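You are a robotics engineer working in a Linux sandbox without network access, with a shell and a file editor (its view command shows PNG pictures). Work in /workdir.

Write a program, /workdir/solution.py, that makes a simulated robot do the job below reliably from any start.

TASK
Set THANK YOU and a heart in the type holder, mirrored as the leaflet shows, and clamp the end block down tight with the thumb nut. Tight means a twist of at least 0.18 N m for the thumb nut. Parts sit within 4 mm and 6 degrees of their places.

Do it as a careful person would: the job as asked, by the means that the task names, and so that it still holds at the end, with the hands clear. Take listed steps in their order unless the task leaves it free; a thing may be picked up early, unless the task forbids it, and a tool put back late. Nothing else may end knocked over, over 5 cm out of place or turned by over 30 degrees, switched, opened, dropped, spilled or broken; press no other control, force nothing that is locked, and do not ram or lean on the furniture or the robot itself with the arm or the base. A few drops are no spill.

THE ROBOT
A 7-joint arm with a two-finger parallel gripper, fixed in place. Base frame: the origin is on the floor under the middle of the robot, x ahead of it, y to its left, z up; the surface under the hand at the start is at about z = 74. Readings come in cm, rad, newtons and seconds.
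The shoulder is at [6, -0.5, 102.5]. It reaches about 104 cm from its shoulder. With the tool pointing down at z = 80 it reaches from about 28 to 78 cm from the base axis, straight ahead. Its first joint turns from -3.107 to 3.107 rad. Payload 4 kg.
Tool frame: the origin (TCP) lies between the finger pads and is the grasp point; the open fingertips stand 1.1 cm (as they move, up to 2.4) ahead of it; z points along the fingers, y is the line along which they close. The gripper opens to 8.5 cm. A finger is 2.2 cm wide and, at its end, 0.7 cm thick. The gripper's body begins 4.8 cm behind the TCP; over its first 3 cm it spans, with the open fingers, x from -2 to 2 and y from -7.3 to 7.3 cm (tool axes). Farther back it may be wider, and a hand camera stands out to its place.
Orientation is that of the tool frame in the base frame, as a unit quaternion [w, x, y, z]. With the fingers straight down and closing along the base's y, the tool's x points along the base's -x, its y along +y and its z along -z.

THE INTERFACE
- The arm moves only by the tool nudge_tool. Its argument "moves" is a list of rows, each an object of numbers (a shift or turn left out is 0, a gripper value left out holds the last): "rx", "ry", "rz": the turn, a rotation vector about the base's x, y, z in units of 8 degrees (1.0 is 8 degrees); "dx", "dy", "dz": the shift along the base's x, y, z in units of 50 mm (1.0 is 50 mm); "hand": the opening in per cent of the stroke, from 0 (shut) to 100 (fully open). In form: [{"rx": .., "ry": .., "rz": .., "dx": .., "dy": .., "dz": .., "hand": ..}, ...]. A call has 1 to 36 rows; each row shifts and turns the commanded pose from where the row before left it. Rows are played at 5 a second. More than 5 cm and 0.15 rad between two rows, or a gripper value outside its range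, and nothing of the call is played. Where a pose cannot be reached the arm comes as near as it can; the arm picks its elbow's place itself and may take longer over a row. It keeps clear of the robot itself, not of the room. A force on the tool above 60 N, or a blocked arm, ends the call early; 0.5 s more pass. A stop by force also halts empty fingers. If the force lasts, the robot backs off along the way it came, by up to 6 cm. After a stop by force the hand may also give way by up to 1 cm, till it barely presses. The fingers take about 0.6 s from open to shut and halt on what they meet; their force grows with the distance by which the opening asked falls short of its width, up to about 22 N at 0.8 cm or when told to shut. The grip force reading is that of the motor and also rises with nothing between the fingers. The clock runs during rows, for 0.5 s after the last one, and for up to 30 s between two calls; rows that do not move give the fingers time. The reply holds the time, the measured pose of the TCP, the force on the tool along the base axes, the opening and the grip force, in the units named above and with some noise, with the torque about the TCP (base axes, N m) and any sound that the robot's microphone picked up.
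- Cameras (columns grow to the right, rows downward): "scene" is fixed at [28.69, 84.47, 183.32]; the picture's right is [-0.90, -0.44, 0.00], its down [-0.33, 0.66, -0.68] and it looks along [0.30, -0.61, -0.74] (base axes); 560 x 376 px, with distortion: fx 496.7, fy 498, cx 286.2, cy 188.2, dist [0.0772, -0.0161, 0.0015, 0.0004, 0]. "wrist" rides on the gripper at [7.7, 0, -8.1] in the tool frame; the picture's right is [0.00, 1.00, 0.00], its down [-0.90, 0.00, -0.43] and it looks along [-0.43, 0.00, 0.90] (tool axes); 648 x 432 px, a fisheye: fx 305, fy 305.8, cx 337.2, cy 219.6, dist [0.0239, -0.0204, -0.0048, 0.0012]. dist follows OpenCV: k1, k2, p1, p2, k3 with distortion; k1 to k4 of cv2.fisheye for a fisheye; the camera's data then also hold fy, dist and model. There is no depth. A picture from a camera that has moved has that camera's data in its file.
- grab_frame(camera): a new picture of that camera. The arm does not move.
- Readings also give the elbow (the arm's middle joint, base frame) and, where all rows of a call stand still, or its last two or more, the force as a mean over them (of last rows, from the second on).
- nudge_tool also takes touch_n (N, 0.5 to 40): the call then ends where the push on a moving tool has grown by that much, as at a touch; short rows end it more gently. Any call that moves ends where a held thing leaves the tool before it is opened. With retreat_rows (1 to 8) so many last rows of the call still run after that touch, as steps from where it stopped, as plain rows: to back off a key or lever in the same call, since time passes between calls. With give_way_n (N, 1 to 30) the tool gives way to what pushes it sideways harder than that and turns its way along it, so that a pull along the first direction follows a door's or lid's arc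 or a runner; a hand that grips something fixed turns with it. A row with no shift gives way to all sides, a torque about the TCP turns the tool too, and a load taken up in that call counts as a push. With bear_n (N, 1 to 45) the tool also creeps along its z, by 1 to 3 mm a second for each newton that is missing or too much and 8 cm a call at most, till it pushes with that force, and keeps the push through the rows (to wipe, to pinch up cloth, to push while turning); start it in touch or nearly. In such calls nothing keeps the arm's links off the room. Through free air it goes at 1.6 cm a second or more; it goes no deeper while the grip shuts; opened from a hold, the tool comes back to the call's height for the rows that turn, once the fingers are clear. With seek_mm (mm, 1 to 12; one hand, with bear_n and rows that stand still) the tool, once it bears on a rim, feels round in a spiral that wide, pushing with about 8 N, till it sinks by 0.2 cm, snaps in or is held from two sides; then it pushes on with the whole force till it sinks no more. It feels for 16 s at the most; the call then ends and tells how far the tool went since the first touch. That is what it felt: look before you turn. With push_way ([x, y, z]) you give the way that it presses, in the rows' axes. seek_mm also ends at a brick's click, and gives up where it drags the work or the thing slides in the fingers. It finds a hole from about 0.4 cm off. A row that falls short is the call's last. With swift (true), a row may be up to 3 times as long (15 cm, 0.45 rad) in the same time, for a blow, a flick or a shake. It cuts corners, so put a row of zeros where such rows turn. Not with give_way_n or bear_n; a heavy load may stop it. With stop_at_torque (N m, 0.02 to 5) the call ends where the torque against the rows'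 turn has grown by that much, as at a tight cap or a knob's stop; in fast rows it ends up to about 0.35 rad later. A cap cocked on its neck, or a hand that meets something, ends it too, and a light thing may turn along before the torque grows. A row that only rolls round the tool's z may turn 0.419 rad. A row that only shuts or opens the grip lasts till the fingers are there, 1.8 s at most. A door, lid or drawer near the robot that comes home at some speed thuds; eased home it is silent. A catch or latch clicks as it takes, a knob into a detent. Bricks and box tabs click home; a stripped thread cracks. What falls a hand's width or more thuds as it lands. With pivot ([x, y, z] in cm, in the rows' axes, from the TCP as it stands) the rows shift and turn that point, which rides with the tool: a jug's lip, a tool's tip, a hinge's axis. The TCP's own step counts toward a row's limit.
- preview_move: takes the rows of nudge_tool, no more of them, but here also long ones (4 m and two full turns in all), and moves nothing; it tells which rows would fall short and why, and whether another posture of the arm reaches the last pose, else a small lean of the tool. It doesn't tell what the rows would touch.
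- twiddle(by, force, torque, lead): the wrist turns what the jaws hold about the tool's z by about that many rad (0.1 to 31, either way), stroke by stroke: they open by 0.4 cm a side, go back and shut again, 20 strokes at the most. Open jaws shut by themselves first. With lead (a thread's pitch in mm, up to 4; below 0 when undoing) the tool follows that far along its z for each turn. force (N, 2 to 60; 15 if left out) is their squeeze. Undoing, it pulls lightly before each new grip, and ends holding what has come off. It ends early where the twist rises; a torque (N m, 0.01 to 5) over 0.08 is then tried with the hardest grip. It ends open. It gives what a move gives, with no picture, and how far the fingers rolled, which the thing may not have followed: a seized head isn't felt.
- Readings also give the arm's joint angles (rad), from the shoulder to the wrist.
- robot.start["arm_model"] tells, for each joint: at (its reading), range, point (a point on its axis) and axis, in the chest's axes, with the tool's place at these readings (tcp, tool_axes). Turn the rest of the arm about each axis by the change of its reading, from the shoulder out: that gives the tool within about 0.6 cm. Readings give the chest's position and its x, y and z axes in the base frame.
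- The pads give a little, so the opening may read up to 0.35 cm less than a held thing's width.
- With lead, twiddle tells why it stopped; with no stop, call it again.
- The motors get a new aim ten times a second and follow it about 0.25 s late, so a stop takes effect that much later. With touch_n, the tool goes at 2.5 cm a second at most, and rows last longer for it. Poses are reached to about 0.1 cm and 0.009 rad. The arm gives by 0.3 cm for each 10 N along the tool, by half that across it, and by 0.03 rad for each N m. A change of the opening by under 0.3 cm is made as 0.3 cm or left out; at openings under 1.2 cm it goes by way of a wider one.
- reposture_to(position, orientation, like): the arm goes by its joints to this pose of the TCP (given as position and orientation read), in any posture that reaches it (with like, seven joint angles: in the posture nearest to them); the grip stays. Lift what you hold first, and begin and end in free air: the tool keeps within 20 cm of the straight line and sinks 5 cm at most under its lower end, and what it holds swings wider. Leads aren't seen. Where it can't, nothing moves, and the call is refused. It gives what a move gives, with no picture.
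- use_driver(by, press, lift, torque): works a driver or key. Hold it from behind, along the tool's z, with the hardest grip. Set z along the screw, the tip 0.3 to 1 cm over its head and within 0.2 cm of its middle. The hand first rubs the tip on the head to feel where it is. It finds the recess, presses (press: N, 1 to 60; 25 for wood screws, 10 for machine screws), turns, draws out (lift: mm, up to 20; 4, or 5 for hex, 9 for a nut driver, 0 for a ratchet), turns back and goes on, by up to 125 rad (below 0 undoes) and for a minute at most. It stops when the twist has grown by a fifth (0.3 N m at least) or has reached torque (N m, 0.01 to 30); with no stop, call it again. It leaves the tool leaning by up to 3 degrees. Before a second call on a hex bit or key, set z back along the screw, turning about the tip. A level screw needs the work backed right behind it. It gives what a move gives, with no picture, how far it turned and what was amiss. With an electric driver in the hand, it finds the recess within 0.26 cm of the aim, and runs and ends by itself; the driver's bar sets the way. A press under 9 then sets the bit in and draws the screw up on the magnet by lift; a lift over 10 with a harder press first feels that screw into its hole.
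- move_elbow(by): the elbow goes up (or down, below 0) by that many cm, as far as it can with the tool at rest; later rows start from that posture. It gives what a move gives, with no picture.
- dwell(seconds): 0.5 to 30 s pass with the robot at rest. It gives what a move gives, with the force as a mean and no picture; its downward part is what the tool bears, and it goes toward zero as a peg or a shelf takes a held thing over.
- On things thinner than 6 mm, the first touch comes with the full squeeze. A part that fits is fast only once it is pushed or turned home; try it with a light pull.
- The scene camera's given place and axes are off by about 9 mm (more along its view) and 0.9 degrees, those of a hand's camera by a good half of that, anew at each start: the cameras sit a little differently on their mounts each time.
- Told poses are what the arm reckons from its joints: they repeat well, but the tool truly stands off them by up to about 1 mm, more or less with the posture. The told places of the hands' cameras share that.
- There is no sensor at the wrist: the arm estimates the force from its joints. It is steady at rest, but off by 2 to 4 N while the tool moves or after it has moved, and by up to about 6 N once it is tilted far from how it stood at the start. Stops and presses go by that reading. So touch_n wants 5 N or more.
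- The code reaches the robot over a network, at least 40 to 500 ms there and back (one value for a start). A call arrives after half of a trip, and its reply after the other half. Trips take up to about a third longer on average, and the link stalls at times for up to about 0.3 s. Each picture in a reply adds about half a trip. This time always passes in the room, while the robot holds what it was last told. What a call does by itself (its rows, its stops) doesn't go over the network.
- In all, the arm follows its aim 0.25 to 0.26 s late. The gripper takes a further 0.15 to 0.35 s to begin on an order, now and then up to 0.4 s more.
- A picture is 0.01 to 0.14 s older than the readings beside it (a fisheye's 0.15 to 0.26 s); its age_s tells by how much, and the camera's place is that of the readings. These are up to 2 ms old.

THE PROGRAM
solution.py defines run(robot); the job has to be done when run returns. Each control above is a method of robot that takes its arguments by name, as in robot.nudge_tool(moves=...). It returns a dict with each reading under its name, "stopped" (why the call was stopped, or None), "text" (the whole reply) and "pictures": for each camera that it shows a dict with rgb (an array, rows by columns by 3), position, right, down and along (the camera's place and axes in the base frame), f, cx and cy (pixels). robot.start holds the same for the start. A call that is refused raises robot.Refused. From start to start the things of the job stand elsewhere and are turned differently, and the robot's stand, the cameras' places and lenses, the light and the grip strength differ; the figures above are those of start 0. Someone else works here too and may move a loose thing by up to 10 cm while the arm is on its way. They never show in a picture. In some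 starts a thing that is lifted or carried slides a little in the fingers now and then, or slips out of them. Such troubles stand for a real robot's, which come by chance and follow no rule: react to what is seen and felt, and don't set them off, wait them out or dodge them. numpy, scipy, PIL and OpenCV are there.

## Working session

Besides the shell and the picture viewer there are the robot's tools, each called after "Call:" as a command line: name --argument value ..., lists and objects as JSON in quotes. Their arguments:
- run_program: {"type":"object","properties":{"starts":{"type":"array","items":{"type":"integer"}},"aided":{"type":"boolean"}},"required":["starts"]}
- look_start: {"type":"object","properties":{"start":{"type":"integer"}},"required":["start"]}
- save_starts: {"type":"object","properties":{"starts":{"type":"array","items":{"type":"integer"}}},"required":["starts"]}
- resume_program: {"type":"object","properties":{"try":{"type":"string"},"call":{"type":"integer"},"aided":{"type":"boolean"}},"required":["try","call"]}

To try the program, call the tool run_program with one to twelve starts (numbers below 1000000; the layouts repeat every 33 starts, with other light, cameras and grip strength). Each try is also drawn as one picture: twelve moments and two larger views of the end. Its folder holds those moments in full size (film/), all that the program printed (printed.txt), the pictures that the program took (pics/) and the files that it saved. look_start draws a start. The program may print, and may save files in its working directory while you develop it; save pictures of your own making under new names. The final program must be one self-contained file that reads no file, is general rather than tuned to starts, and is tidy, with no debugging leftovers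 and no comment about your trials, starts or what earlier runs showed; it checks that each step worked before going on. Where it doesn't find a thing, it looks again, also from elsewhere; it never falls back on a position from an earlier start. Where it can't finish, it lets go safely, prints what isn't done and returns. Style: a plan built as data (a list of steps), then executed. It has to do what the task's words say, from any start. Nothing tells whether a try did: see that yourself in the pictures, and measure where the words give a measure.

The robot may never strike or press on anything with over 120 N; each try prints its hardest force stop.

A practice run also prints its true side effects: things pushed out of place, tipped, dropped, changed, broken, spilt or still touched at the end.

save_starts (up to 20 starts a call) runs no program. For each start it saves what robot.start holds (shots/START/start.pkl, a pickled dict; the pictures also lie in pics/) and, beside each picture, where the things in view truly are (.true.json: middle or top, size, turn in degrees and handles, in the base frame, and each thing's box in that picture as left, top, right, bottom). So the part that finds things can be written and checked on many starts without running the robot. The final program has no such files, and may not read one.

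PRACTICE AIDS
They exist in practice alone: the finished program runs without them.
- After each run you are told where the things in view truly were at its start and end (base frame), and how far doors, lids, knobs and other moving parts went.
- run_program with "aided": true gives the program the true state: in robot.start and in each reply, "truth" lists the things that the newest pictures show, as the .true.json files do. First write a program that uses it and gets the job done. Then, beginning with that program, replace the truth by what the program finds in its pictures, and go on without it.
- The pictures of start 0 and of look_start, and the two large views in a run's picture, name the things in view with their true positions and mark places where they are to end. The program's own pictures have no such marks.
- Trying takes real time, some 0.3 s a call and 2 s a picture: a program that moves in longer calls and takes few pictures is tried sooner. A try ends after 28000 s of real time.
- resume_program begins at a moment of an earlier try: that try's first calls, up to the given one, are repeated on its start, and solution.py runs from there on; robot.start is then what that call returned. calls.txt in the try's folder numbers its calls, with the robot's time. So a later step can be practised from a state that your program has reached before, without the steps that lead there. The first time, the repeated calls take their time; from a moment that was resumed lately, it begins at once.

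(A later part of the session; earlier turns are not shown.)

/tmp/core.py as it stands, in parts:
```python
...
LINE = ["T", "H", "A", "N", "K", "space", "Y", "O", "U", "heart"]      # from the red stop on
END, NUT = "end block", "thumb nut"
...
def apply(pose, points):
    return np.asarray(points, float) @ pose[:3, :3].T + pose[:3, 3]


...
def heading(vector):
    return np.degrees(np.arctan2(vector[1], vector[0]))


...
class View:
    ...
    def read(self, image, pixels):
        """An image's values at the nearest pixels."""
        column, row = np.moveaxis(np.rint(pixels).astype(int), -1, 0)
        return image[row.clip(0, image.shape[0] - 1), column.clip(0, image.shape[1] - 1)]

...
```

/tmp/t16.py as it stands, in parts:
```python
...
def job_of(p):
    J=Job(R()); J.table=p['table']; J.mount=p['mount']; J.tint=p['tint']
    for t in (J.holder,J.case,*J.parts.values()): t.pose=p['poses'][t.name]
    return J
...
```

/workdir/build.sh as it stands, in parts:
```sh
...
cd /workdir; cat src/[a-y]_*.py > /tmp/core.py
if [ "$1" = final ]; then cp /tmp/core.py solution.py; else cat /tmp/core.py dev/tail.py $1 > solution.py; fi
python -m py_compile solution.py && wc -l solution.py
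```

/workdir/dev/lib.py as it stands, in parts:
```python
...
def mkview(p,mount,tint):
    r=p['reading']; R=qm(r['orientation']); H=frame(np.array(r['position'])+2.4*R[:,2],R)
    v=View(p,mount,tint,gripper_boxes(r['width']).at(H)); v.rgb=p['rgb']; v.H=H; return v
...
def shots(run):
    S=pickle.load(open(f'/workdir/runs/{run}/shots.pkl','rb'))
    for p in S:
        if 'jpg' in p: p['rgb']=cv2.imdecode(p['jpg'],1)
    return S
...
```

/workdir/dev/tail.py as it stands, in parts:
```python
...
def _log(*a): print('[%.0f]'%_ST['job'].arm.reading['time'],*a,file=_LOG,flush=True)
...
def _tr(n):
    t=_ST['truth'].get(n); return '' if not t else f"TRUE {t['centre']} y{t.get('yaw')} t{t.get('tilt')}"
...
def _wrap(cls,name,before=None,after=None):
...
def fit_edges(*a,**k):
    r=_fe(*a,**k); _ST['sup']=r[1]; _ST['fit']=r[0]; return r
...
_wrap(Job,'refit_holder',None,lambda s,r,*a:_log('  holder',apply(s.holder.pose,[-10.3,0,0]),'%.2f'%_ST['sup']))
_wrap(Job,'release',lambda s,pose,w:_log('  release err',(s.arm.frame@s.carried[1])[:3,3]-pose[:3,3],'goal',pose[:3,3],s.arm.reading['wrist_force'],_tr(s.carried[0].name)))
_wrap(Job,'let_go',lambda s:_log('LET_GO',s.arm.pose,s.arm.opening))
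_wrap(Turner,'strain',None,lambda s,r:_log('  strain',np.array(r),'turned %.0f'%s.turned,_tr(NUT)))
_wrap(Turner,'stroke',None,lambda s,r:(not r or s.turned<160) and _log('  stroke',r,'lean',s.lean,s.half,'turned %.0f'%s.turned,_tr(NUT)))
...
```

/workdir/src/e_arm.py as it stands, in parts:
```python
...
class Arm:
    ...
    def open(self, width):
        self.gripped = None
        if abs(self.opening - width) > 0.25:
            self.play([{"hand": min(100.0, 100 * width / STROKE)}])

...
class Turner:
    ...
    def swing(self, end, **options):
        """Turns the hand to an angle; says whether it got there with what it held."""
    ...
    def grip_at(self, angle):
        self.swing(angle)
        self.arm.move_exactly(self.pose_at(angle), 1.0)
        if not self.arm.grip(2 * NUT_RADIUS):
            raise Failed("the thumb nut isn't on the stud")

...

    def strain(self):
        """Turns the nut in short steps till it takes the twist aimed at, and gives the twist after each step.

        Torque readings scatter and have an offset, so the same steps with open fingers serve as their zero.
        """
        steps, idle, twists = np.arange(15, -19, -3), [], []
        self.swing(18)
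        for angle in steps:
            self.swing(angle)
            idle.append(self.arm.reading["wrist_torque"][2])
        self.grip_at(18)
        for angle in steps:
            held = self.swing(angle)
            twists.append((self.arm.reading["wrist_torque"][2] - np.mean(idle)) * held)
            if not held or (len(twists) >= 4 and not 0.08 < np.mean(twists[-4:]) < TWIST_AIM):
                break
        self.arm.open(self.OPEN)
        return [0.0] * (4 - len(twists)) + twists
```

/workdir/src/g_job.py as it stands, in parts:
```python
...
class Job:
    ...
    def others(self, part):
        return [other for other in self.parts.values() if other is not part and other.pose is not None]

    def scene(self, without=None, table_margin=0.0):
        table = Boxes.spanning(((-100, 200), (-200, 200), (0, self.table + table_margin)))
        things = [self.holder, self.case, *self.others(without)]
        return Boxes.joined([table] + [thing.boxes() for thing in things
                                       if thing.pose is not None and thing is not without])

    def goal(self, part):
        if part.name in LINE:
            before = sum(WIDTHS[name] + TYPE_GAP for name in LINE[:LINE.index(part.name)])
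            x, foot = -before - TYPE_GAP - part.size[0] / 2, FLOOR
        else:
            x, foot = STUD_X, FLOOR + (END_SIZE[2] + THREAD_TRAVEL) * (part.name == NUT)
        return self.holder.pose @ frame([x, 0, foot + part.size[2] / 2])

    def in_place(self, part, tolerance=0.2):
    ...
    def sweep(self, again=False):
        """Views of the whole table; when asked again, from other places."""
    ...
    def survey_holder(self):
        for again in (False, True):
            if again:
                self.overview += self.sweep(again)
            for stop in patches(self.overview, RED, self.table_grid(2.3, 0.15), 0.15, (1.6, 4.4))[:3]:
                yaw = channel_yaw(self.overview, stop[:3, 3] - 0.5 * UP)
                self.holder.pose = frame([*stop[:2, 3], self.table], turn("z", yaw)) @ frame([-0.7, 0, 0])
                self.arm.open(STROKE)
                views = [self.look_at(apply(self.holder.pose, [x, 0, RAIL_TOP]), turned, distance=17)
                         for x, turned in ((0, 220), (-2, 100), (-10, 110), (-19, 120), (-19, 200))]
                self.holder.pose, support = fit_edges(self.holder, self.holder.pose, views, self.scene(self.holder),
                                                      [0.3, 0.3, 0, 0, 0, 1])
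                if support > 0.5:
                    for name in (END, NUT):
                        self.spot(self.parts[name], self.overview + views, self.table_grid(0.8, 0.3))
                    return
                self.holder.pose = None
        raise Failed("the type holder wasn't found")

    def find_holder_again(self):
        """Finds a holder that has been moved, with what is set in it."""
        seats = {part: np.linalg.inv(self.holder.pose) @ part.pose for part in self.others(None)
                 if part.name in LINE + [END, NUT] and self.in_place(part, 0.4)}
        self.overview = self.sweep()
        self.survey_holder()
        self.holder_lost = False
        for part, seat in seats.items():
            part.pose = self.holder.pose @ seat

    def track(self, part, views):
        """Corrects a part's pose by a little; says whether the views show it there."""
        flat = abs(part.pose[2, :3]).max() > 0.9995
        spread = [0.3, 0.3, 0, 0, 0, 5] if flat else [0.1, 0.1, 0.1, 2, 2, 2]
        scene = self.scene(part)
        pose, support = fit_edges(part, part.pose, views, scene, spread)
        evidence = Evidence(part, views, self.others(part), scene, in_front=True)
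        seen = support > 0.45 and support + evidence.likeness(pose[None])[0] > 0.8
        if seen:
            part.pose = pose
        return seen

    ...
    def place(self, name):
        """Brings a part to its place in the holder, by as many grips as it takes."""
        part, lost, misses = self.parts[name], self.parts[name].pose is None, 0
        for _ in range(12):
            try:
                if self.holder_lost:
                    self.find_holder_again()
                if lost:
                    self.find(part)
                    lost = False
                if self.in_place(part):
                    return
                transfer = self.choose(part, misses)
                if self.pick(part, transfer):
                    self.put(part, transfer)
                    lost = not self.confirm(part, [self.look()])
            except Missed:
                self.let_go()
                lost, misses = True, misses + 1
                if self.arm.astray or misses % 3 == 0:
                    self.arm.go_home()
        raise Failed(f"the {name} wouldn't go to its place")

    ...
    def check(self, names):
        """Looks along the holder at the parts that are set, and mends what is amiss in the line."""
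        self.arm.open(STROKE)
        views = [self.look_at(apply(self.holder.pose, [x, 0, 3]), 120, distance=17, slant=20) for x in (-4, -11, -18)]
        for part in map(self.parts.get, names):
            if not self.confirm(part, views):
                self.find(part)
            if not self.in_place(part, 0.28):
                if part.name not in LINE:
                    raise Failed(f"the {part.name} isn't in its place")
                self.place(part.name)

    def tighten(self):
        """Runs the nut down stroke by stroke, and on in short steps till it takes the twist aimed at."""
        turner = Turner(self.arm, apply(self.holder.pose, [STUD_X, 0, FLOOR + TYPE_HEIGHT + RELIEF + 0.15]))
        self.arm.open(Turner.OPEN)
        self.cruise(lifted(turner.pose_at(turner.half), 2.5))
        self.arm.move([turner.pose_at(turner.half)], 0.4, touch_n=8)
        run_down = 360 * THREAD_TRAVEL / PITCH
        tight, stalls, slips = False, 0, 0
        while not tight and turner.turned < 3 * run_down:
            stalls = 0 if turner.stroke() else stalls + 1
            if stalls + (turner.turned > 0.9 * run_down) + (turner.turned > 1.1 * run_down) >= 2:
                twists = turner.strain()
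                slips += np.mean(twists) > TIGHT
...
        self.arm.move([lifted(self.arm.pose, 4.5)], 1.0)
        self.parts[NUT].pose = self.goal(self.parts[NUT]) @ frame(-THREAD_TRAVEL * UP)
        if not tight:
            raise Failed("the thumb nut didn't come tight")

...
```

```bash
cd /workdir && python - <<'EOF'
def sub(path, old, new):
    s=open(path).read()
    assert s.count(old)==1, (path, old, s.count(old))
    open(path,'w').write(s.replace(old,new))
p='src/e_arm.py'
s=open(p).read()
s=s[:s.index('    def strain')]+'''    def strain(self):
        """Turns on in short steps till the nut takes the twist aimed at; gives the greatest twist that it took.

        Torque readings scatter and have an offset: four make one measure, and the same steps with open fingers
        give the zero. A weak grip slips first, and the twist then rises and falls with the knurls.
        """
        steps, idle, twists, peak = np.arange(15, -19, -3), [], [], 0.0
        self.swing(18)
        for angle in steps:
            self.swing(angle)
            idle.append(self.arm.reading["wrist_torque"][2])
        self.grip_at(18)
        for angle in steps:
            if peak > TWIST_AIM or not self.swing(angle):
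                break
            twists.append(self.arm.reading["wrist_torque"][2] - np.mean(idle))
            peak = max(peak, sum(twists[-4:]) / 4)
        self.arm.open(self.OPEN)
        return peak

'''
open(p,'w').write(s)
p='src/g_job.py'
sub(p,'''        tight, stalls, slips = False, 0, 0
''','''        tight, stalls, twists = False, 0, []
''')
sub(p,'''                twists = turner.strain()
                slips += np.mean(twists) > TIGHT
                tight = np.mean(twists[-4:]) > TWIST_AIM or slips >= 3
''','''                twists.append(turner.strain())
                tight = twists[-1] > TWIST_AIM or sum(twist > 1.25 * TIGHT for twist in twists) >= 3
''')
s=open(p).read()
a=s.index('    def find_holder_again'); b=s.index('    def track(')
s=s[:a]+'''    def follow_holder(self, views=()):
        """Finds a holder that may have been moved, in these views or else anew, with what is set in it."""
        seats = {part: np.linalg.inv(self.holder.pose) @ part.pose for part in self.others(None)
                 if part.name in (*LINE, END, NUT) and self.in_place(part, 0.4)}
        if not (views and self.fit_holder(views)):
            self.overview = self.sweep()
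            self.survey_holder()
        self.holder_lost = False
        for part, seat in seats.items():
            part.pose = self.holder.pose @ seat

    def fit_holder(self, views):
        pose, support = fit_edges(self.holder, self.holder.pose, views, self.scene(self.holder), [0.3, 0.3, 0, 0, 0, 1])
        if support > 0.5:
            self.holder.pose = pose
        return support > 0.5

'''+s[b:]
open(p,'w').write(s)
sub(p,"self.find_holder_again()","self.follow_holder()")
sub(p,'''                self.holder.pose, support = fit_edges(self.holder, self.holder.pose, views, self.scene(self.holder),
                                                      [0.3, 0.3, 0, 0, 0, 1])
                if support > 0.5:
''','''                if self.fit_holder(views):
''')
sub(p,'''        for part in map(self.parts.get, names):
''','''        self.follow_holder(views)
        for part in map(self.parts.get, names):
''')
sub('dev/tail.py',"_wrap(Job,'release'","_wrap(Job,'fit_holder',None,lambda s,r,*a:_log(' fit_holder',r,apply(s.holder.pose,[-10.3,0,0]),round(heading(s.holder.pose[:,0]),2),'%.2f'%_ST['sup'],_tr('type holder')))\n_wrap(Job,'release'")
sub('dev/tail.py',"_log('  strain',np.array(r)","_log('  strain','%.2f'%r")
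EOF
./build.sh; cat > /tmp/t26.py <<'EOF'
exec(open('/tmp/t16.py').read().split("if __name__")[0])
for run in sys.argv[1:]:
    S=shots(run); I=[i for i,p in enumerate(S) if p['tag'].startswith('check')]; out=[run[-2:]]
    for i in I:
        if S[i-1]['tag']!=S[i]['tag']:
            J=job_of(S[i]); V=[mkview(q,J.mount,J.tint) for q in S[i:i+3]]; o=J.holder.pose.copy()
            q,s=fit_edges(J.holder,o,V,J.scene(J.holder),[0.3,0.3,0,0,0,1]); J.follow_holder(V)
            ps=[J.parts[n] for n in LINE+[END,NUT] if J.in_place(J.parts[n],0.4)]; ok=[J.track(p,V) for p in ps]
            e=np.array([(np.linalg.inv(J.goal(p))@p.pose)[:2,3] for p in ps])
            out+=['| %.2f'%s,apply(q,[-19,0,0])[:2]-apply(o,[-19,0,0])[:2],len(ps),sum(ok),abs(e).max(0)]
    print(*out)
EOF
python /tmp/t26.py 013_start20 015_start{55,51,64,65,68,50,54,57,61,70}
```

```text
1530 solution.py
20 | 0.69 [0.02 0.01] 10 10 [0.11 0.04] | 0.68 [-0.12 -0.04] 12 12 [0.19 0.12]Traceback (most recent call last):
  File "/tmp/t26.py", line 7, in <module>
    q,s=fit_edges(J.holder,o,V,J.scene(J.holder),[0.3,0.3,0,0,0,1]); J.follow_holder(V)
                                                                     ~~~~~~~~~~~~~~~^^^
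  File "<string>", line 1189, in follow_holder
  File "<string>", line 1084, in sweep
  File "<string>", line 1050, in cruise
  File "<string>", line 754, in move
  File "<string>", line 748, in feel
  File "<string>", line 727, in play
AttributeError: 'R' object has no attribute 'nudge_tool'
```

```bash
cd /workdir && wc -l src/*.py && cat src/a_head.py && cat /tmp/t26.py
```

```text
   59 src/a_head.py
  163 src/b_geo.py
  150 src/c_shapes.py
  320 src/d_vision.py
  183 src/e_arm.py
  101 src/f_plan.py
  471 src/g_job.py
 1447 total
"""Sets THANK YOU and a heart in the type holder and clamps the end block with the thumb nut.

All things are found with the wrist camera, by fitting their known shapes to its pictures.
Lengths are in cm and angles in degrees. A frame is a 4x4 matrix. A hand pose is the array
(x, y, z of the fingertips, yaw, roll, tilt); a tilt above 0 brings the camera on top.
"""
import heapq
import itertools
from dataclasses import dataclass

import cv2
import numpy as np
from scipy.optimize import least_squares
from scipy.spatial.transform import Rotation

LINE = ["T", "H", "A", "N", "K", "space", "Y", "O", "U", "heart"]      # from the red stop on
END, NUT = "end block", "thumb nut"

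PLAN = [
    ("find the type case and calibrate the camera", "survey_case", ()),
    ("find the type holder", "survey_holder", ()),
    *[(f"set the {name} block", "place", (name,)) for name in LINE],
    ("check the line of type", "check", (LINE,)),
    ("put the end block over the stud", "place", (END,)),
    ("put the thumb nut on the stud", "place", (NUT,)),
    ("tighten the thumb nut", "tighten", ()),
    ("check the finished holder", "check", (LINE + [END, NUT],)),
]

# The robot.
SHOULDER = np.array([6.0, -0.5, 102.5])
UPPER_ARM, FOREARM, WRIST_TO_TIP, TCP_TO_TIP = 42.1, 31.4, 33.35, 2.4
REACH, FULL_REACH = (33.0, 72.3), 73.0  # from shoulder to wrist: for work, and in passing
STROKE = 8.5
CAMERA = np.array([7.7, 0.0, -10.5])    # from the fingertips, in the tool's axes
TABLE_GUESS = 74.0

# The holder's frame lies on the table under the red stop's inner face; the stud is toward -x.
FLOOR, RAIL_TOP, STUD_X, STUD_TOP = 1.2, 2.0, -19.45, 4.0
CASE_FLOOR = 0.5
WIDTHS = {"T": 1.5, "H": 1.8, "A": 2.0, "N": 1.8, "K": 1.7, "space": 1.1, "Y": 1.6, "O": 2.0,
          "U": 1.7, "heart": 2.2, "L": 1.2, "E": 1.3, "V": 1.9}
TYPE_DEPTH, TYPE_HEIGHT, RELIEF, SPACE_HEIGHT, TYPE_GAP = 2.4, 2.0, 0.3, 1.9, 0.012
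GLYPH_RISE = TYPE_HEIGHT / 2 + RELIEF   # over the middle of a block's body
END_SIZE, NUT_RADIUS, NUT_HEIGHT = (3.4, 2.4, 1.6), 1.31, 1.6
BOSS_RADIUS, BOSS_HEIGHT = 0.73, 0.6    # the bright collar under the nut's black knob
HOLE_RADIUS = {END: 0.35, NUT: 0.3}
PITCH, THREAD_TRAVEL = 0.1, 0.6         # the travel is from where the nut meets the thread to its seat
TIGHT, TWIST_AIM = 0.18, 0.34           # N m


class Failed(Exception):
    """A step of the plan can't be finished."""


class Missed(Exception):
    """One attempt went wrong; it can be made again after a new look."""


exec(open('/tmp/t16.py').read().split("if __name__")[0])
for run in sys.argv[1:]:
    S=shots(run); I=[i for i,p in enumerate(S) if p['tag'].startswith('check')]; out=[run[-2:]]
    for i in I:
        if S[i-1]['tag']!=S[i]['tag']:
            J=job_of(S[i]); V=[mkview(q,J.mount,J.tint) for q in S[i:i+3]]; o=J.holder.pose.copy()
            q,s=fit_edges(J.holder,o,V,J.scene(J.holder),[0.3,0.3,0,0,0,1]); J.follow_holder(V)
            ps=[J.parts[n] for n in LINE+[END,NUT] if J.in_place(J.parts[n],0.4)]; ok=[J.track(p,V) for p in ps]
            e=np.array([(np.linalg.inv(J.goal(p))@p.pose)[:2,3] for p in ps])
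            out+=['| %.2f'%s,apply(q,[-19,0,0])[:2]-apply(o,[-19,0,0])[:2],len(ps),sum(ok),abs(e).max(0)]
    print(*out)
```

```bash
cd /workdir && cat src/g_job.py
```

```text
# ----------------------------------------------------------------------------------------- job

class Job:
    """What is known of the table, and the steps of the plan."""

    def __init__(self, robot):
        self.arm = Arm(robot)
        self.mount, self.tint, self.table = np.zeros(6), None, TABLE_GUESS
        self.holder, self.case = make_holder(), make_case()
        self.parts = {name: make_part(name) for name in (*WIDTHS, END, NUT)}
        self.overview = []
        self.carried = None     # the part in the hand and how it sits there
        self.holder_lost = False

    # What stands where.

    def others(self, part):
        return [other for other in self.parts.values() if other is not part and other.pose is not None]

    def scene(self, without=None, table_margin=0.0):
        table = Boxes.spanning(((-100, 200), (-200, 200), (0, self.table + table_margin)))
        things = [self.holder, self.case, *self.others(without)]
        return Boxes.joined([table] + [thing.boxes() for thing in things
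                                       if thing.pose is not None and thing is not without])

    def goal(self, part):
        if part.name in LINE:
            before = sum(WIDTHS[name] + TYPE_GAP for name in LINE[:LINE.index(part.name)])
            x, foot = -before - TYPE_GAP - part.size[0] / 2, FLOOR
        else:
            x, foot = STUD_X, FLOOR + (END_SIZE[2] + THREAD_TRAVEL) * (part.name == NUT)
        return self.holder.pose @ frame([x, 0, foot + part.size[2] / 2])

    def in_place(self, part, tolerance=0.2):
        if part.pose is None:
            return False
        error = np.linalg.inv(self.goal(part)) @ part.pose
        x, y, z = error[:3, 3]
        if part.name == NUT:
            return np.hypot(x, y) < 0.3 and -THREAD_TRAVEL - 0.3 < z < 0.3 and error[2, 2] > 0.99
        return (np.hypot(x, y) < tolerance and abs(z) < 0.3
                and min(angle_between(error, symmetry) for symmetry in part.symmetries) < 5)

    def overhang(self, hand):
        """How far the hand would reach past the things, to where the leaflet leans back behind them."""
        things = [thing for thing in (self.holder, self.case, *self.parts.values()) if thing.pose is not None
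                  and (thing is self.holder or abs(thing.centre[1] - hand[1, 3]) < 14)]
        corners = hand_boxes(4.0).at(hand).corners()
        limit = max([60] + [thing.centre[0] for thing in things]) + 6.5 + 0.5 * (corners[..., 2] - self.table)
        return max(0, (corners[..., 0] - limit).max())

    def free_spots(self, part):
        """Places on the table, on the robot's side of the holder, the clearest and handiest first."""
        spots = apply(self.holder.pose, [(x, y, 0) for x in range(-24, 1, 3) for y in (-7, -10, -13, -16, -19)])
        things = self.scene(part)
        things = Boxes(things.centres[1:], things.axes[1:], things.halves[1:])
        room = part.solid.at(frame(UP)).clearance(things, spots)
        return spots[np.argsort(0.2 * abs(np.linalg.norm(spots[:, :2] - SHOULDER[:2], axis=1) - 52) - room.clip(0, 9))]

    # Getting about and looking.

    def cruise(self, end, step=3.5):
        """Goes up, and across to over a hand pose, just high enough to clear everything on the way."""
        start, boxes, part, margin = self.arm.pose, hand_boxes(self.arm.opening), None, 1.5
        if self.carried:
            (part, hold), margin = self.carried, 0.7
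            boxes = Boxes.joined([boxes, part.solid.at(hold)])
        scene, heights = self.scene(part), self.table + np.arange(0, 16, 0.2)
        path, height = route(start, end), end[2]
        for pose in map(drawn_in, spaced(path, 0.8, 8)):
            room = boxes.at(hand_frame(lifted(pose, -pose[2]))).clearance(scene, heights[:, None] * UP)
            height = max(height, heights[room < margin].max(initial=0) + 0.2)
        path = [lifted(pose, max(0, height - pose[2])) for pose in path]
        self.arm.move(path, step, settle=True)

    def look(self):
        picture = self.arm.robot.grab_frame(camera="wrist")["pictures"]["wrist"]
        if self.tint is None:
            self.tint = table_tint(picture["rgb"])
        return View(picture, self.mount, self.tint, gripper_boxes(self.arm.opening).at(self.arm.frame))

    def look_at(self, target, turned, tilt=0, distance=19, slant=12):
        """A view of a point, with the hand's yaw that far round from outward, or from as near to that as it gets."""
        outward = unit((target - SHOULDER) * [1, 1, 0])
        sight = CAMERA + turn("y", -slant) @ UP * distance
        for pull, lean in sorted(itertools.product(range(30), (0, 10, -10, 20, 30, 40, 50)),
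                                 key=lambda option: option[0] + 0.12 * abs(option[1])):
            pose = np.r_[target - pull * outward, heading(outward) - turned, 0, tilt + lean]
            pose[:3] -= hand_frame(pose)[:3, :3] @ sight
            pose[2] = max(pose[2], self.table + 6.5)
            if within_reach(pose) and not self.overhang(hand_frame(pose)):
                self.cruise(pose)
                break
        return self.look()

    def look_round(self, place):
        """Views of a point from four sides."""
        self.arm.open(STROKE)
        rounds = (60, 135, 215, 295) if self.arm.pose[3] > heading(place - SHOULDER) - 180 else (295, 215, 135, 60)
        return [self.look_at(place, turned, distance=20, slant=27) for turned in rounds]

    def sweep(self, again=False):
        """Views of the whole table; when asked again, from other places."""
        views = []
        self.arm.open(STROKE)
        for y in (46, 30, 14, -2, -18) if again else (40, 24, 8, -8, -24):
            x, height, yaw = (49, 19, -260) if again else (54, 22, -90)
            self.cruise(np.array([x, y, self.table + height, yaw, 0, 0]))
            views.append(self.look())
        return views

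    def table_grid(self, height, step):
        return plane_grid(frame([64, 12, self.table + height]), 30, 50, step)

    # Finding things.

    def survey_case(self):
        self.arm.go_home()
        self.look()
        for again in (False, True):
            self.overview += self.sweep(again)
            for patch in patches(self.overview, WOOD, self.table_grid(0.7, 0.25), 0.25, (25, 13.5))[:3]:
                if self.calibrate(frame([*patch[:2, 3], self.table], patch[:3, :3])):
                    return
        raise Failed("the type case with its letters wasn't found")

    def calibrate(self, case):
        """Reads the glyphs in the case from all round, which gives the camera's mount and the table's height too."""
        face = CASE_FLOOR + TYPE_HEIGHT + RELIEF
        self.case.pose = case
        self.arm.open(STROKE)
        views = [self.look_at(apply(case, [x, 0, face]), *viewpoint) for x, *viewpoint in (
            (5, 70, 0, 23), (0, 110, 25, 19), (-4, 150, 0, 17), (4, 190, 0, 23), (0, 230, -20, 21), (-5, 290, 0, 19),
            (3, 260, 25, 23))]
        tops = [case @ frame(face * UP, turn("z", spin)) for spin in (0, 180)]
        readings = [[read_type(view, top) for view in views] for top in tops]
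        way = np.argmax([sum(score - 0.75 for found in way for _, score in found.values()) for way in readings])
        sightings = []
        for name in GLYPHS:
            seen = [(view, found[name][0]) for view, found in zip(views, readings[way]) if name in found]
            middle = np.median([place for _, place in seen] or [np.zeros(3)], axis=0)
            seen = [(view, name, view.project(place), middle) for view, place in seen
                    if np.linalg.norm(place - middle) < 2.2]
            sightings += seen if len(seen) >= 3 else []
        if len(sightings) < 35:
            self.case.pose = None
            return False
        mount, height, places, _ = adjust_mount(sightings, self.mount, self.table + face)
        for _ in range(2):
            for view in self.overview:
                view.remount(mount)
            sightings = []
            for (name, place), view in itertools.product(places.items(), views + self.overview):
                start = frame([*place, height], tops[way][:3, :3]) @ frame(-GLYPH_RISE * UP)
                if unit(view.eye - start[:3, 3])[2] > 0.6:
                    pose, support = fit_edges(self.parts[name], start, [view], self.scene(), [0.3, 0.3, 0, 0, 0, 4])
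                    glyph = apply(pose, GLYPH_RISE * UP)
                    sightings += [(view, name, view.project(glyph), glyph)] * bool(support > 0.55)
            if len(sightings) < 35:
                self.case.pose = None
                return False
            mount, height, places, misfit = adjust_mount(sightings, mount, self.table + face)
        self.mount, self.table = mount, height - face
        for view in views + self.overview:
            view.remount(mount)
        self.case.pose = frame([*case[:2, 3], self.table], tops[way][:3, :3])
        self.read_case(views)
        return misfit < 0.6

    def read_case(self, views):
        """Finds the case, and the blocks that stand in it, in views from nearby."""
        grid = plane_grid(frame(self.case.centre + 0.9 * UP), 28, 28, 0.15)
        for patch in patches(views, WOOD, grid, 0.15, (25, 13.5))[:1]:
            spin = 0 if patch[:3, 0] @ self.case.pose[:3, 0] > 0 else 180
            self.case.pose = frame([*patch[:2, 3], self.table], patch[:3, :3] @ turn("z", spin))
        top = self.case.pose @ frame((CASE_FLOOR + TYPE_HEIGHT + RELIEF) * UP)
        readings = [item for view in views for item in read_type(view, top).items()]
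        blocks = [part for part in self.parts.values() if part.name in WIDTHS
                  and not (part.name in LINE and self.holder.pose is not None and self.in_place(part, 0.4))]
        for part in blocks:
            part.pose = None
        for name, (place, _) in sorted(readings, key=lambda item: -item[1][1]):
            part = self.parts[name]
            if part in blocks and part.pose is None:
                part.pose = frame(place - GLYPH_RISE * UP, top[:3, :3])
                if not self.track(part, views):
                    part.pose = None
        if self.parts["space"].pose is None:
            self.spot(self.parts["space"], views, plane_grid(self.case.pose @ frame(1.5 * UP), 13, 8, 0.3))

    def survey_holder(self):
        for again in (False, True):
            if again:
                self.overview += self.sweep(again)
            for stop in patches(self.overview, RED, self.table_grid(2.3, 0.15), 0.15, (1.6, 4.4))[:3]:
                yaw = channel_yaw(self.overview, stop[:3, 3] - 0.5 * UP)
                self.holder.pose = frame([*stop[:2, 3], self.table], turn("z", yaw)) @ frame([-0.7, 0, 0])
                self.arm.open(STROKE)
                views = [self.look_at(apply(self.holder.pose, [x, 0, RAIL_TOP]), turned, distance=17)
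                         for x, turned in ((0, 220), (-2, 100), (-10, 110), (-19, 120), (-19, 200))]
                if self.fit_holder(views):
                    for name in (END, NUT):
                        self.spot(self.parts[name], self.overview + views, self.table_grid(0.8, 0.3))
                    return
                self.holder.pose = None
        raise Failed("the type holder wasn't found")

    def follow_holder(self, views=()):
        """Finds a holder that may have been moved, in these views or else anew, with what is set in it."""
        seats = {part: np.linalg.inv(self.holder.pose) @ part.pose for part in self.others(None)
                 if part.name in (*LINE, END, NUT) and self.in_place(part, 0.4)}
        if not (views and self.fit_holder(views)):
            self.overview = self.sweep()
            self.survey_holder()
        self.holder_lost = False
        for part, seat in seats.items():
            part.pose = self.holder.pose @ seat

    def fit_holder(self, views):
        pose, support = fit_edges(self.holder, self.holder.pose, views, self.scene(self.holder), [0.3, 0.3, 0, 0, 0, 1])
        if support > 0.5:
            self.holder.pose = pose
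        return support > 0.5

    def track(self, part, views):
        """Corrects a part's pose by a little; says whether the views show it there."""
        flat = abs(part.pose[2, :3]).max() > 0.9995
        spread = [0.3, 0.3, 0, 0, 0, 5] if flat else [0.1, 0.1, 0.1, 2, 2, 2]
        scene = self.scene(part)
        pose, support = fit_edges(part, part.pose, views, scene, spread)
        evidence = Evidence(part, views, self.others(part), scene, in_front=True)
        seen = support > 0.45 and support + evidence.likeness(pose[None])[0] > 0.8
        if seen:
            part.pose = pose
        return seen

    def confirm(self, part, views):
        """Whether a part is where it is thought to be, by these views or else by new ones from all round."""
        return self.track(part, views) or self.track(part, self.look_round(part.centre))

    def spot(self, part, views, grid):
        """Searches the views for a part, however it lies, over a grid; says whether it is there."""
        evidence = Evidence(part, views, self.others(part), self.scene(part))
        spots = evidence.spots(grid, 0.3, 3) + evidence.spots(grid + 2.5 * UP, 0.3, 1)
        score, pose = max(map(evidence.best_pose, spots), key=lambda result: result[0], default=(0, None))
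        if score > 1.05:
            part.pose = pose
        return score > 1.05

    def search(self, part, place):
        """Looks for a part from all round a place, and once more from nearer if it lies aside."""
        for _ in range(2):
            place = np.array([*place[:2], self.table + 1.5])
            views = self.look_round(place)
            nearby = [other for other in self.others(part) if np.linalg.norm(other.centre - place) < 10]
            gone = [other for other in nearby if not self.track(other, views) and other.name in GLYPHS]
            if len(gone) >= max(2, 0.6 * len(nearby)) and np.linalg.norm(place - self.case.centre) < 15:
                self.read_case(views)
            if not self.spot(part, views, plane_grid(frame(place - 0.5 * UP), 14, 14, 0.3)):
                return False
            if np.linalg.norm((part.centre - place)[:2]) < 4:
                break
            place = part.centre
        return True

    def find(self, part):
        """Looks for a part where it was last, then over the whole table."""
        if part.pose is not None and self.search(part, part.centre):
            return
        for again in (False, True):
            evidence = Evidence(part, self.sweep(again), self.others(part), self.scene(part))
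            if any(self.search(part, spot) for spot in evidence.spots(self.table_grid(1.0, 0.3), 0.3, 4)):
                return
        raise Failed(f"the {part.name} wasn't found")

    # Moving parts.

    def place(self, name):
        """Brings a part to its place in the holder, by as many grips as it takes."""
        part, lost, misses = self.parts[name], self.parts[name].pose is None, 0
        for _ in range(12):
            try:
                if self.holder_lost:
                    self.follow_holder()
                if lost:
                    self.find(part)
                    lost = False
                if self.in_place(part):
                    return
                transfer = self.choose(part, misses)
                if self.pick(part, transfer):
                    self.put(part, transfer)
                    lost = not self.confirm(part, [self.look()])
            except Missed:
                self.let_go()
                lost, misses = True, misses + 1
                if self.arm.astray or misses % 3 == 0:
                    self.arm.go_home()
        raise Failed(f"the {name} wouldn't go to its place")

    def choose(self, part, misses):
        """The best way to move a part that the arm can follow; after repeated misses, another one."""
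        ways = transfers(part, self.goal(part), self.free_spots(part)[0], self.scene(part, 0.2), self.overhang)
        usable = []
        for transfer in itertools.islice(ways, 40):
            pick, put = (hand_pose(pose @ np.linalg.inv(transfer.hold)) for pose in (part.pose, transfer.target))
            over_pick, over_put = lifted(pick, 4), lifted(put, 4)
            if self.arm.can_follow([*route(self.arm.pose, over_pick)[1:], pick, *route(over_pick, over_put), put]):
                usable.append(transfer)
                if len(usable) >= misses:
                    break
        if not usable:
            raise Missed(f"no way to grip the {part.name}")
        return usable[-1]

    def pick(self, part, transfer):
        """Grips a part, after a last look at it. Gives False if it has shifted, so that the grip needs new thought."""
        def grip_pose(back=0.0):
            pose = hand_pose(part.pose @ np.linalg.inv(transfer.hold))
            return pose + np.r_[turn("ZX", pose[3:5]) @ UP * back, 0, 0, 0]

        expected = part.centre.copy()
        self.arm.open(transfer.width + FINGER_PLAY)
        self.cruise(grip_pose(4.0))
        if not self.track(part, [self.look()]):
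            raise Missed(f"the {part.name} isn't where it was")
        if np.linalg.norm(part.centre - expected) > 0.5:
            return False
        self.arm.move([grip_pose(3.0), grip_pose()], 0.45, touch_n=8)
        if not self.arm.grip(transfer.width):
            raise Missed(f"the fingers didn't meet the {part.name}")
        hold = transfer.hold.copy()
        hold[[0, 2], 3] = apply(np.linalg.inv(self.arm.frame), part.centre)[[0, 2]]
        self.carried = part, hold
        self.check_hold(self.look(), [0.15, 0.05, 0.08, 0, 0.5, 0], (0,))
        return True

    def check_hold(self, view, spread, slides):
        """Measures how the carried part sits between the fingers, where it may have slid."""
        part, hold = self.carried
        level = turn("z", self.arm.pose[3])
        fits = [fit_edges(part, frame(-slide * UP) @ self.arm.frame @ hold, [view], self.scene(part), spread, level,
                          (4, 3, 2, 2)) for slide in slides]
        pose, support = fits[np.argmax([support - 0.1 * slide for (_, support), slide in zip(fits, slides)])]
        if support > 0.45:
            self.carried = part, np.linalg.inv(self.arm.frame) @ pose

    def put(self, part, transfer):
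        """Carries the held part to its target, lowers it by feel, and lets go."""
        def hand_at(shift):
            target = self.holder.pose @ frame(shift) @ local
            return hand_pose(target @ np.linalg.inv(self.carried[1]))

        local = np.linalg.inv(self.holder.pose) @ transfer.target
        typeset = transfer.into_holder and part.name in LINE
        depth = (RAIL_TOP if typeset else STUD_TOP) - (local[2, 3] - part.size[2] / 2) if transfer.into_holder else 0.6
        aims = [(-0.35, 0), (-0.4, 0.1), (-0.4, -0.1), (-0.6, 0), (-0.5, 0.2), (-0.5, -0.2)] if typeset else (
            [(0, 0)] + oval(0.09, 0.09, count=6) + oval(0.18, 0.18, count=8))
        for x, y in aims:
            self.cruise(hand_at([x, y, depth + 0.5]), 1.3)
            view = self.look()
            self.check_hold(view, [0.06, 0.06, 0.3, 0, 2.5, 0], (0, 0.3, 0.6))
            if transfer.into_holder:
                self.refit_holder(view, part)
            seat = hand_at([x, y, 0])
            if np.linalg.norm(shoulder_to_wrist(seat)) > FULL_REACH:
                raise Missed(f"the {part.name} has slid too far in the fingers")
            self.arm.move_exactly(lifted(seat, max(self.arm.pose[2] - seat[2] - 0.3, depth + 0.3)), 0.5)
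            self.arm.lower(seat[2] + (0.2 if typeset else -0.1))
            if self.arm.frame[2, 3] - seat[2] < min(0.65 * depth, 1.0) or not transfer.into_holder:
                break
        else:
            raise Missed(f"the {part.name} doesn't go in")
        if typeset:
            self.arm.slide(hand_at([0, y, 0])[:3], self.holder.pose[:3, 0])
            self.arm.lower(seat[2] - 0.1)
        self.release(self.holder.pose @ local, transfer.width)

    def release(self, pose, width):
        self.carried[0].pose, self.carried = pose, None
        self.arm.open(width + FINGER_PLAY)
        self.arm.move([lifted(self.arm.pose, 4.5)], 1.0, settle=True)

    def refit_holder(self, view, carried):
        """Takes out the arm's small error in this posture, by the holder as it looks from here."""
        blockers = Boxes.joined([self.scene(self.holder), carried.solid.at(self.arm.frame @ self.carried[1])])
        pose, support = fit_edges(self.holder, self.holder.pose, [view], blockers, [0.03, 0.05, 0, 0, 0, 0.02],
                                  self.holder.pose[:3, :3], (3, 3, 2))
        if support > 0.5:
            self.holder.pose = pose
        elif support < 0.3:
            self.holder_lost = True
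            raise Missed("the type holder isn't where it was")

    def set_aside(self):
        """Sets the carried part down on the table as it is held, turned to where the arm has room for that."""
        part, hold = self.carried
        for spot, turned in itertools.product(self.free_spots(part), (0, 45, -45, 90, -90)):
            target = resting(part, turn("z", turned) @ (self.arm.frame @ hold)[:3, :3], spot)
            if within_reach(hand_pose(target @ np.linalg.inv(hold))):
                return self.put(part, Transfer(hold, self.arm.opening, target, False))

    def let_go(self):
        """Leaves the hand empty and clear of the things."""
        try:
            if self.carried and self.arm.gripped:
                self.set_aside()
        except (Missed, self.arm.robot.Refused):
            self.arm.pose = hand_pose(self.arm.frame)
        if self.carried:
            part, hold = self.carried
            part.pose, self.carried = self.arm.frame @ hold, None
            if self.arm.gripped:
                self.arm.gripped = None
                self.arm.lower(self.table + 1)
        self.arm.open(self.arm.opening + 0.6 if self.arm.opening > 0.5 else 0)
        self.arm.feel([lifted(self.arm.pose, max(0.5, self.table + 8 - self.arm.pose[2]))], 1.0)

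    def check(self, names):
        """Looks along the holder at the parts that are set, and mends what is amiss in the line."""
        self.arm.open(STROKE)
        views = [self.look_at(apply(self.holder.pose, [x, 0, 3]), 120, distance=17, slant=20) for x in (-4, -11, -18)]
        self.follow_holder(views)
        for part in map(self.parts.get, names):
            if not self.confirm(part, views):
                self.find(part)
            if not self.in_place(part, 0.28):
                if part.name not in LINE:
                    raise Failed(f"the {part.name} isn't in its place")
                self.place(part.name)

    def tighten(self):
        """Runs the nut down stroke by stroke, and on in short steps till it takes the twist aimed at."""
        turner = Turner(self.arm, apply(self.holder.pose, [STUD_X, 0, FLOOR + TYPE_HEIGHT + RELIEF + 0.15]))
        self.arm.open(Turner.OPEN)
        self.cruise(lifted(turner.pose_at(turner.half), 2.5))
        self.arm.move([turner.pose_at(turner.half)], 0.4, touch_n=8)
        run_down = 360 * THREAD_TRAVEL / PITCH
        tight, stalls, twists = False, 0, []
        while not tight and turner.turned < 3 * run_down:
            stalls = 0 if turner.stroke() else stalls + 1
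            if stalls + (turner.turned > 0.9 * run_down) + (turner.turned > 1.1 * run_down) >= 2:
                twists.append(turner.strain())
                tight = twists[-1] > TWIST_AIM or sum(twist > 1.25 * TIGHT for twist in twists) >= 3
        self.arm.move([lifted(self.arm.pose, 4.5)], 1.0)
        self.parts[NUT].pose = self.goal(self.parts[NUT]) @ frame(-THREAD_TRAVEL * UP)
        if not tight:
            raise Failed("the thumb nut didn't come tight")

    def carry_out(self, step, arguments):
        """Does a step of the plan; after a mishap, again from the home posture."""
        for _ in range(2):
            try:
                return getattr(self, step)(*arguments)
            except (Missed, self.arm.robot.Refused):
                self.let_go()
                self.arm.go_home()
        return getattr(self, step)(*arguments)


def run(robot):
    job = Job(robot)
    for number, (_, step, arguments) in enumerate(PLAN):
        try:
            job.carry_out(step, arguments)
        except (Failed, Missed, robot.Refused) as trouble:
            print(f"Stopped: {trouble}.\nNot done:", "; ".join(title for title, _, _ in PLAN[number:]))
            job.let_go()
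            return
    job.arm.feel([lifted(job.arm.pose, 4)], 2.0)
    print("The line is set and the thumb nut is tight.")
```

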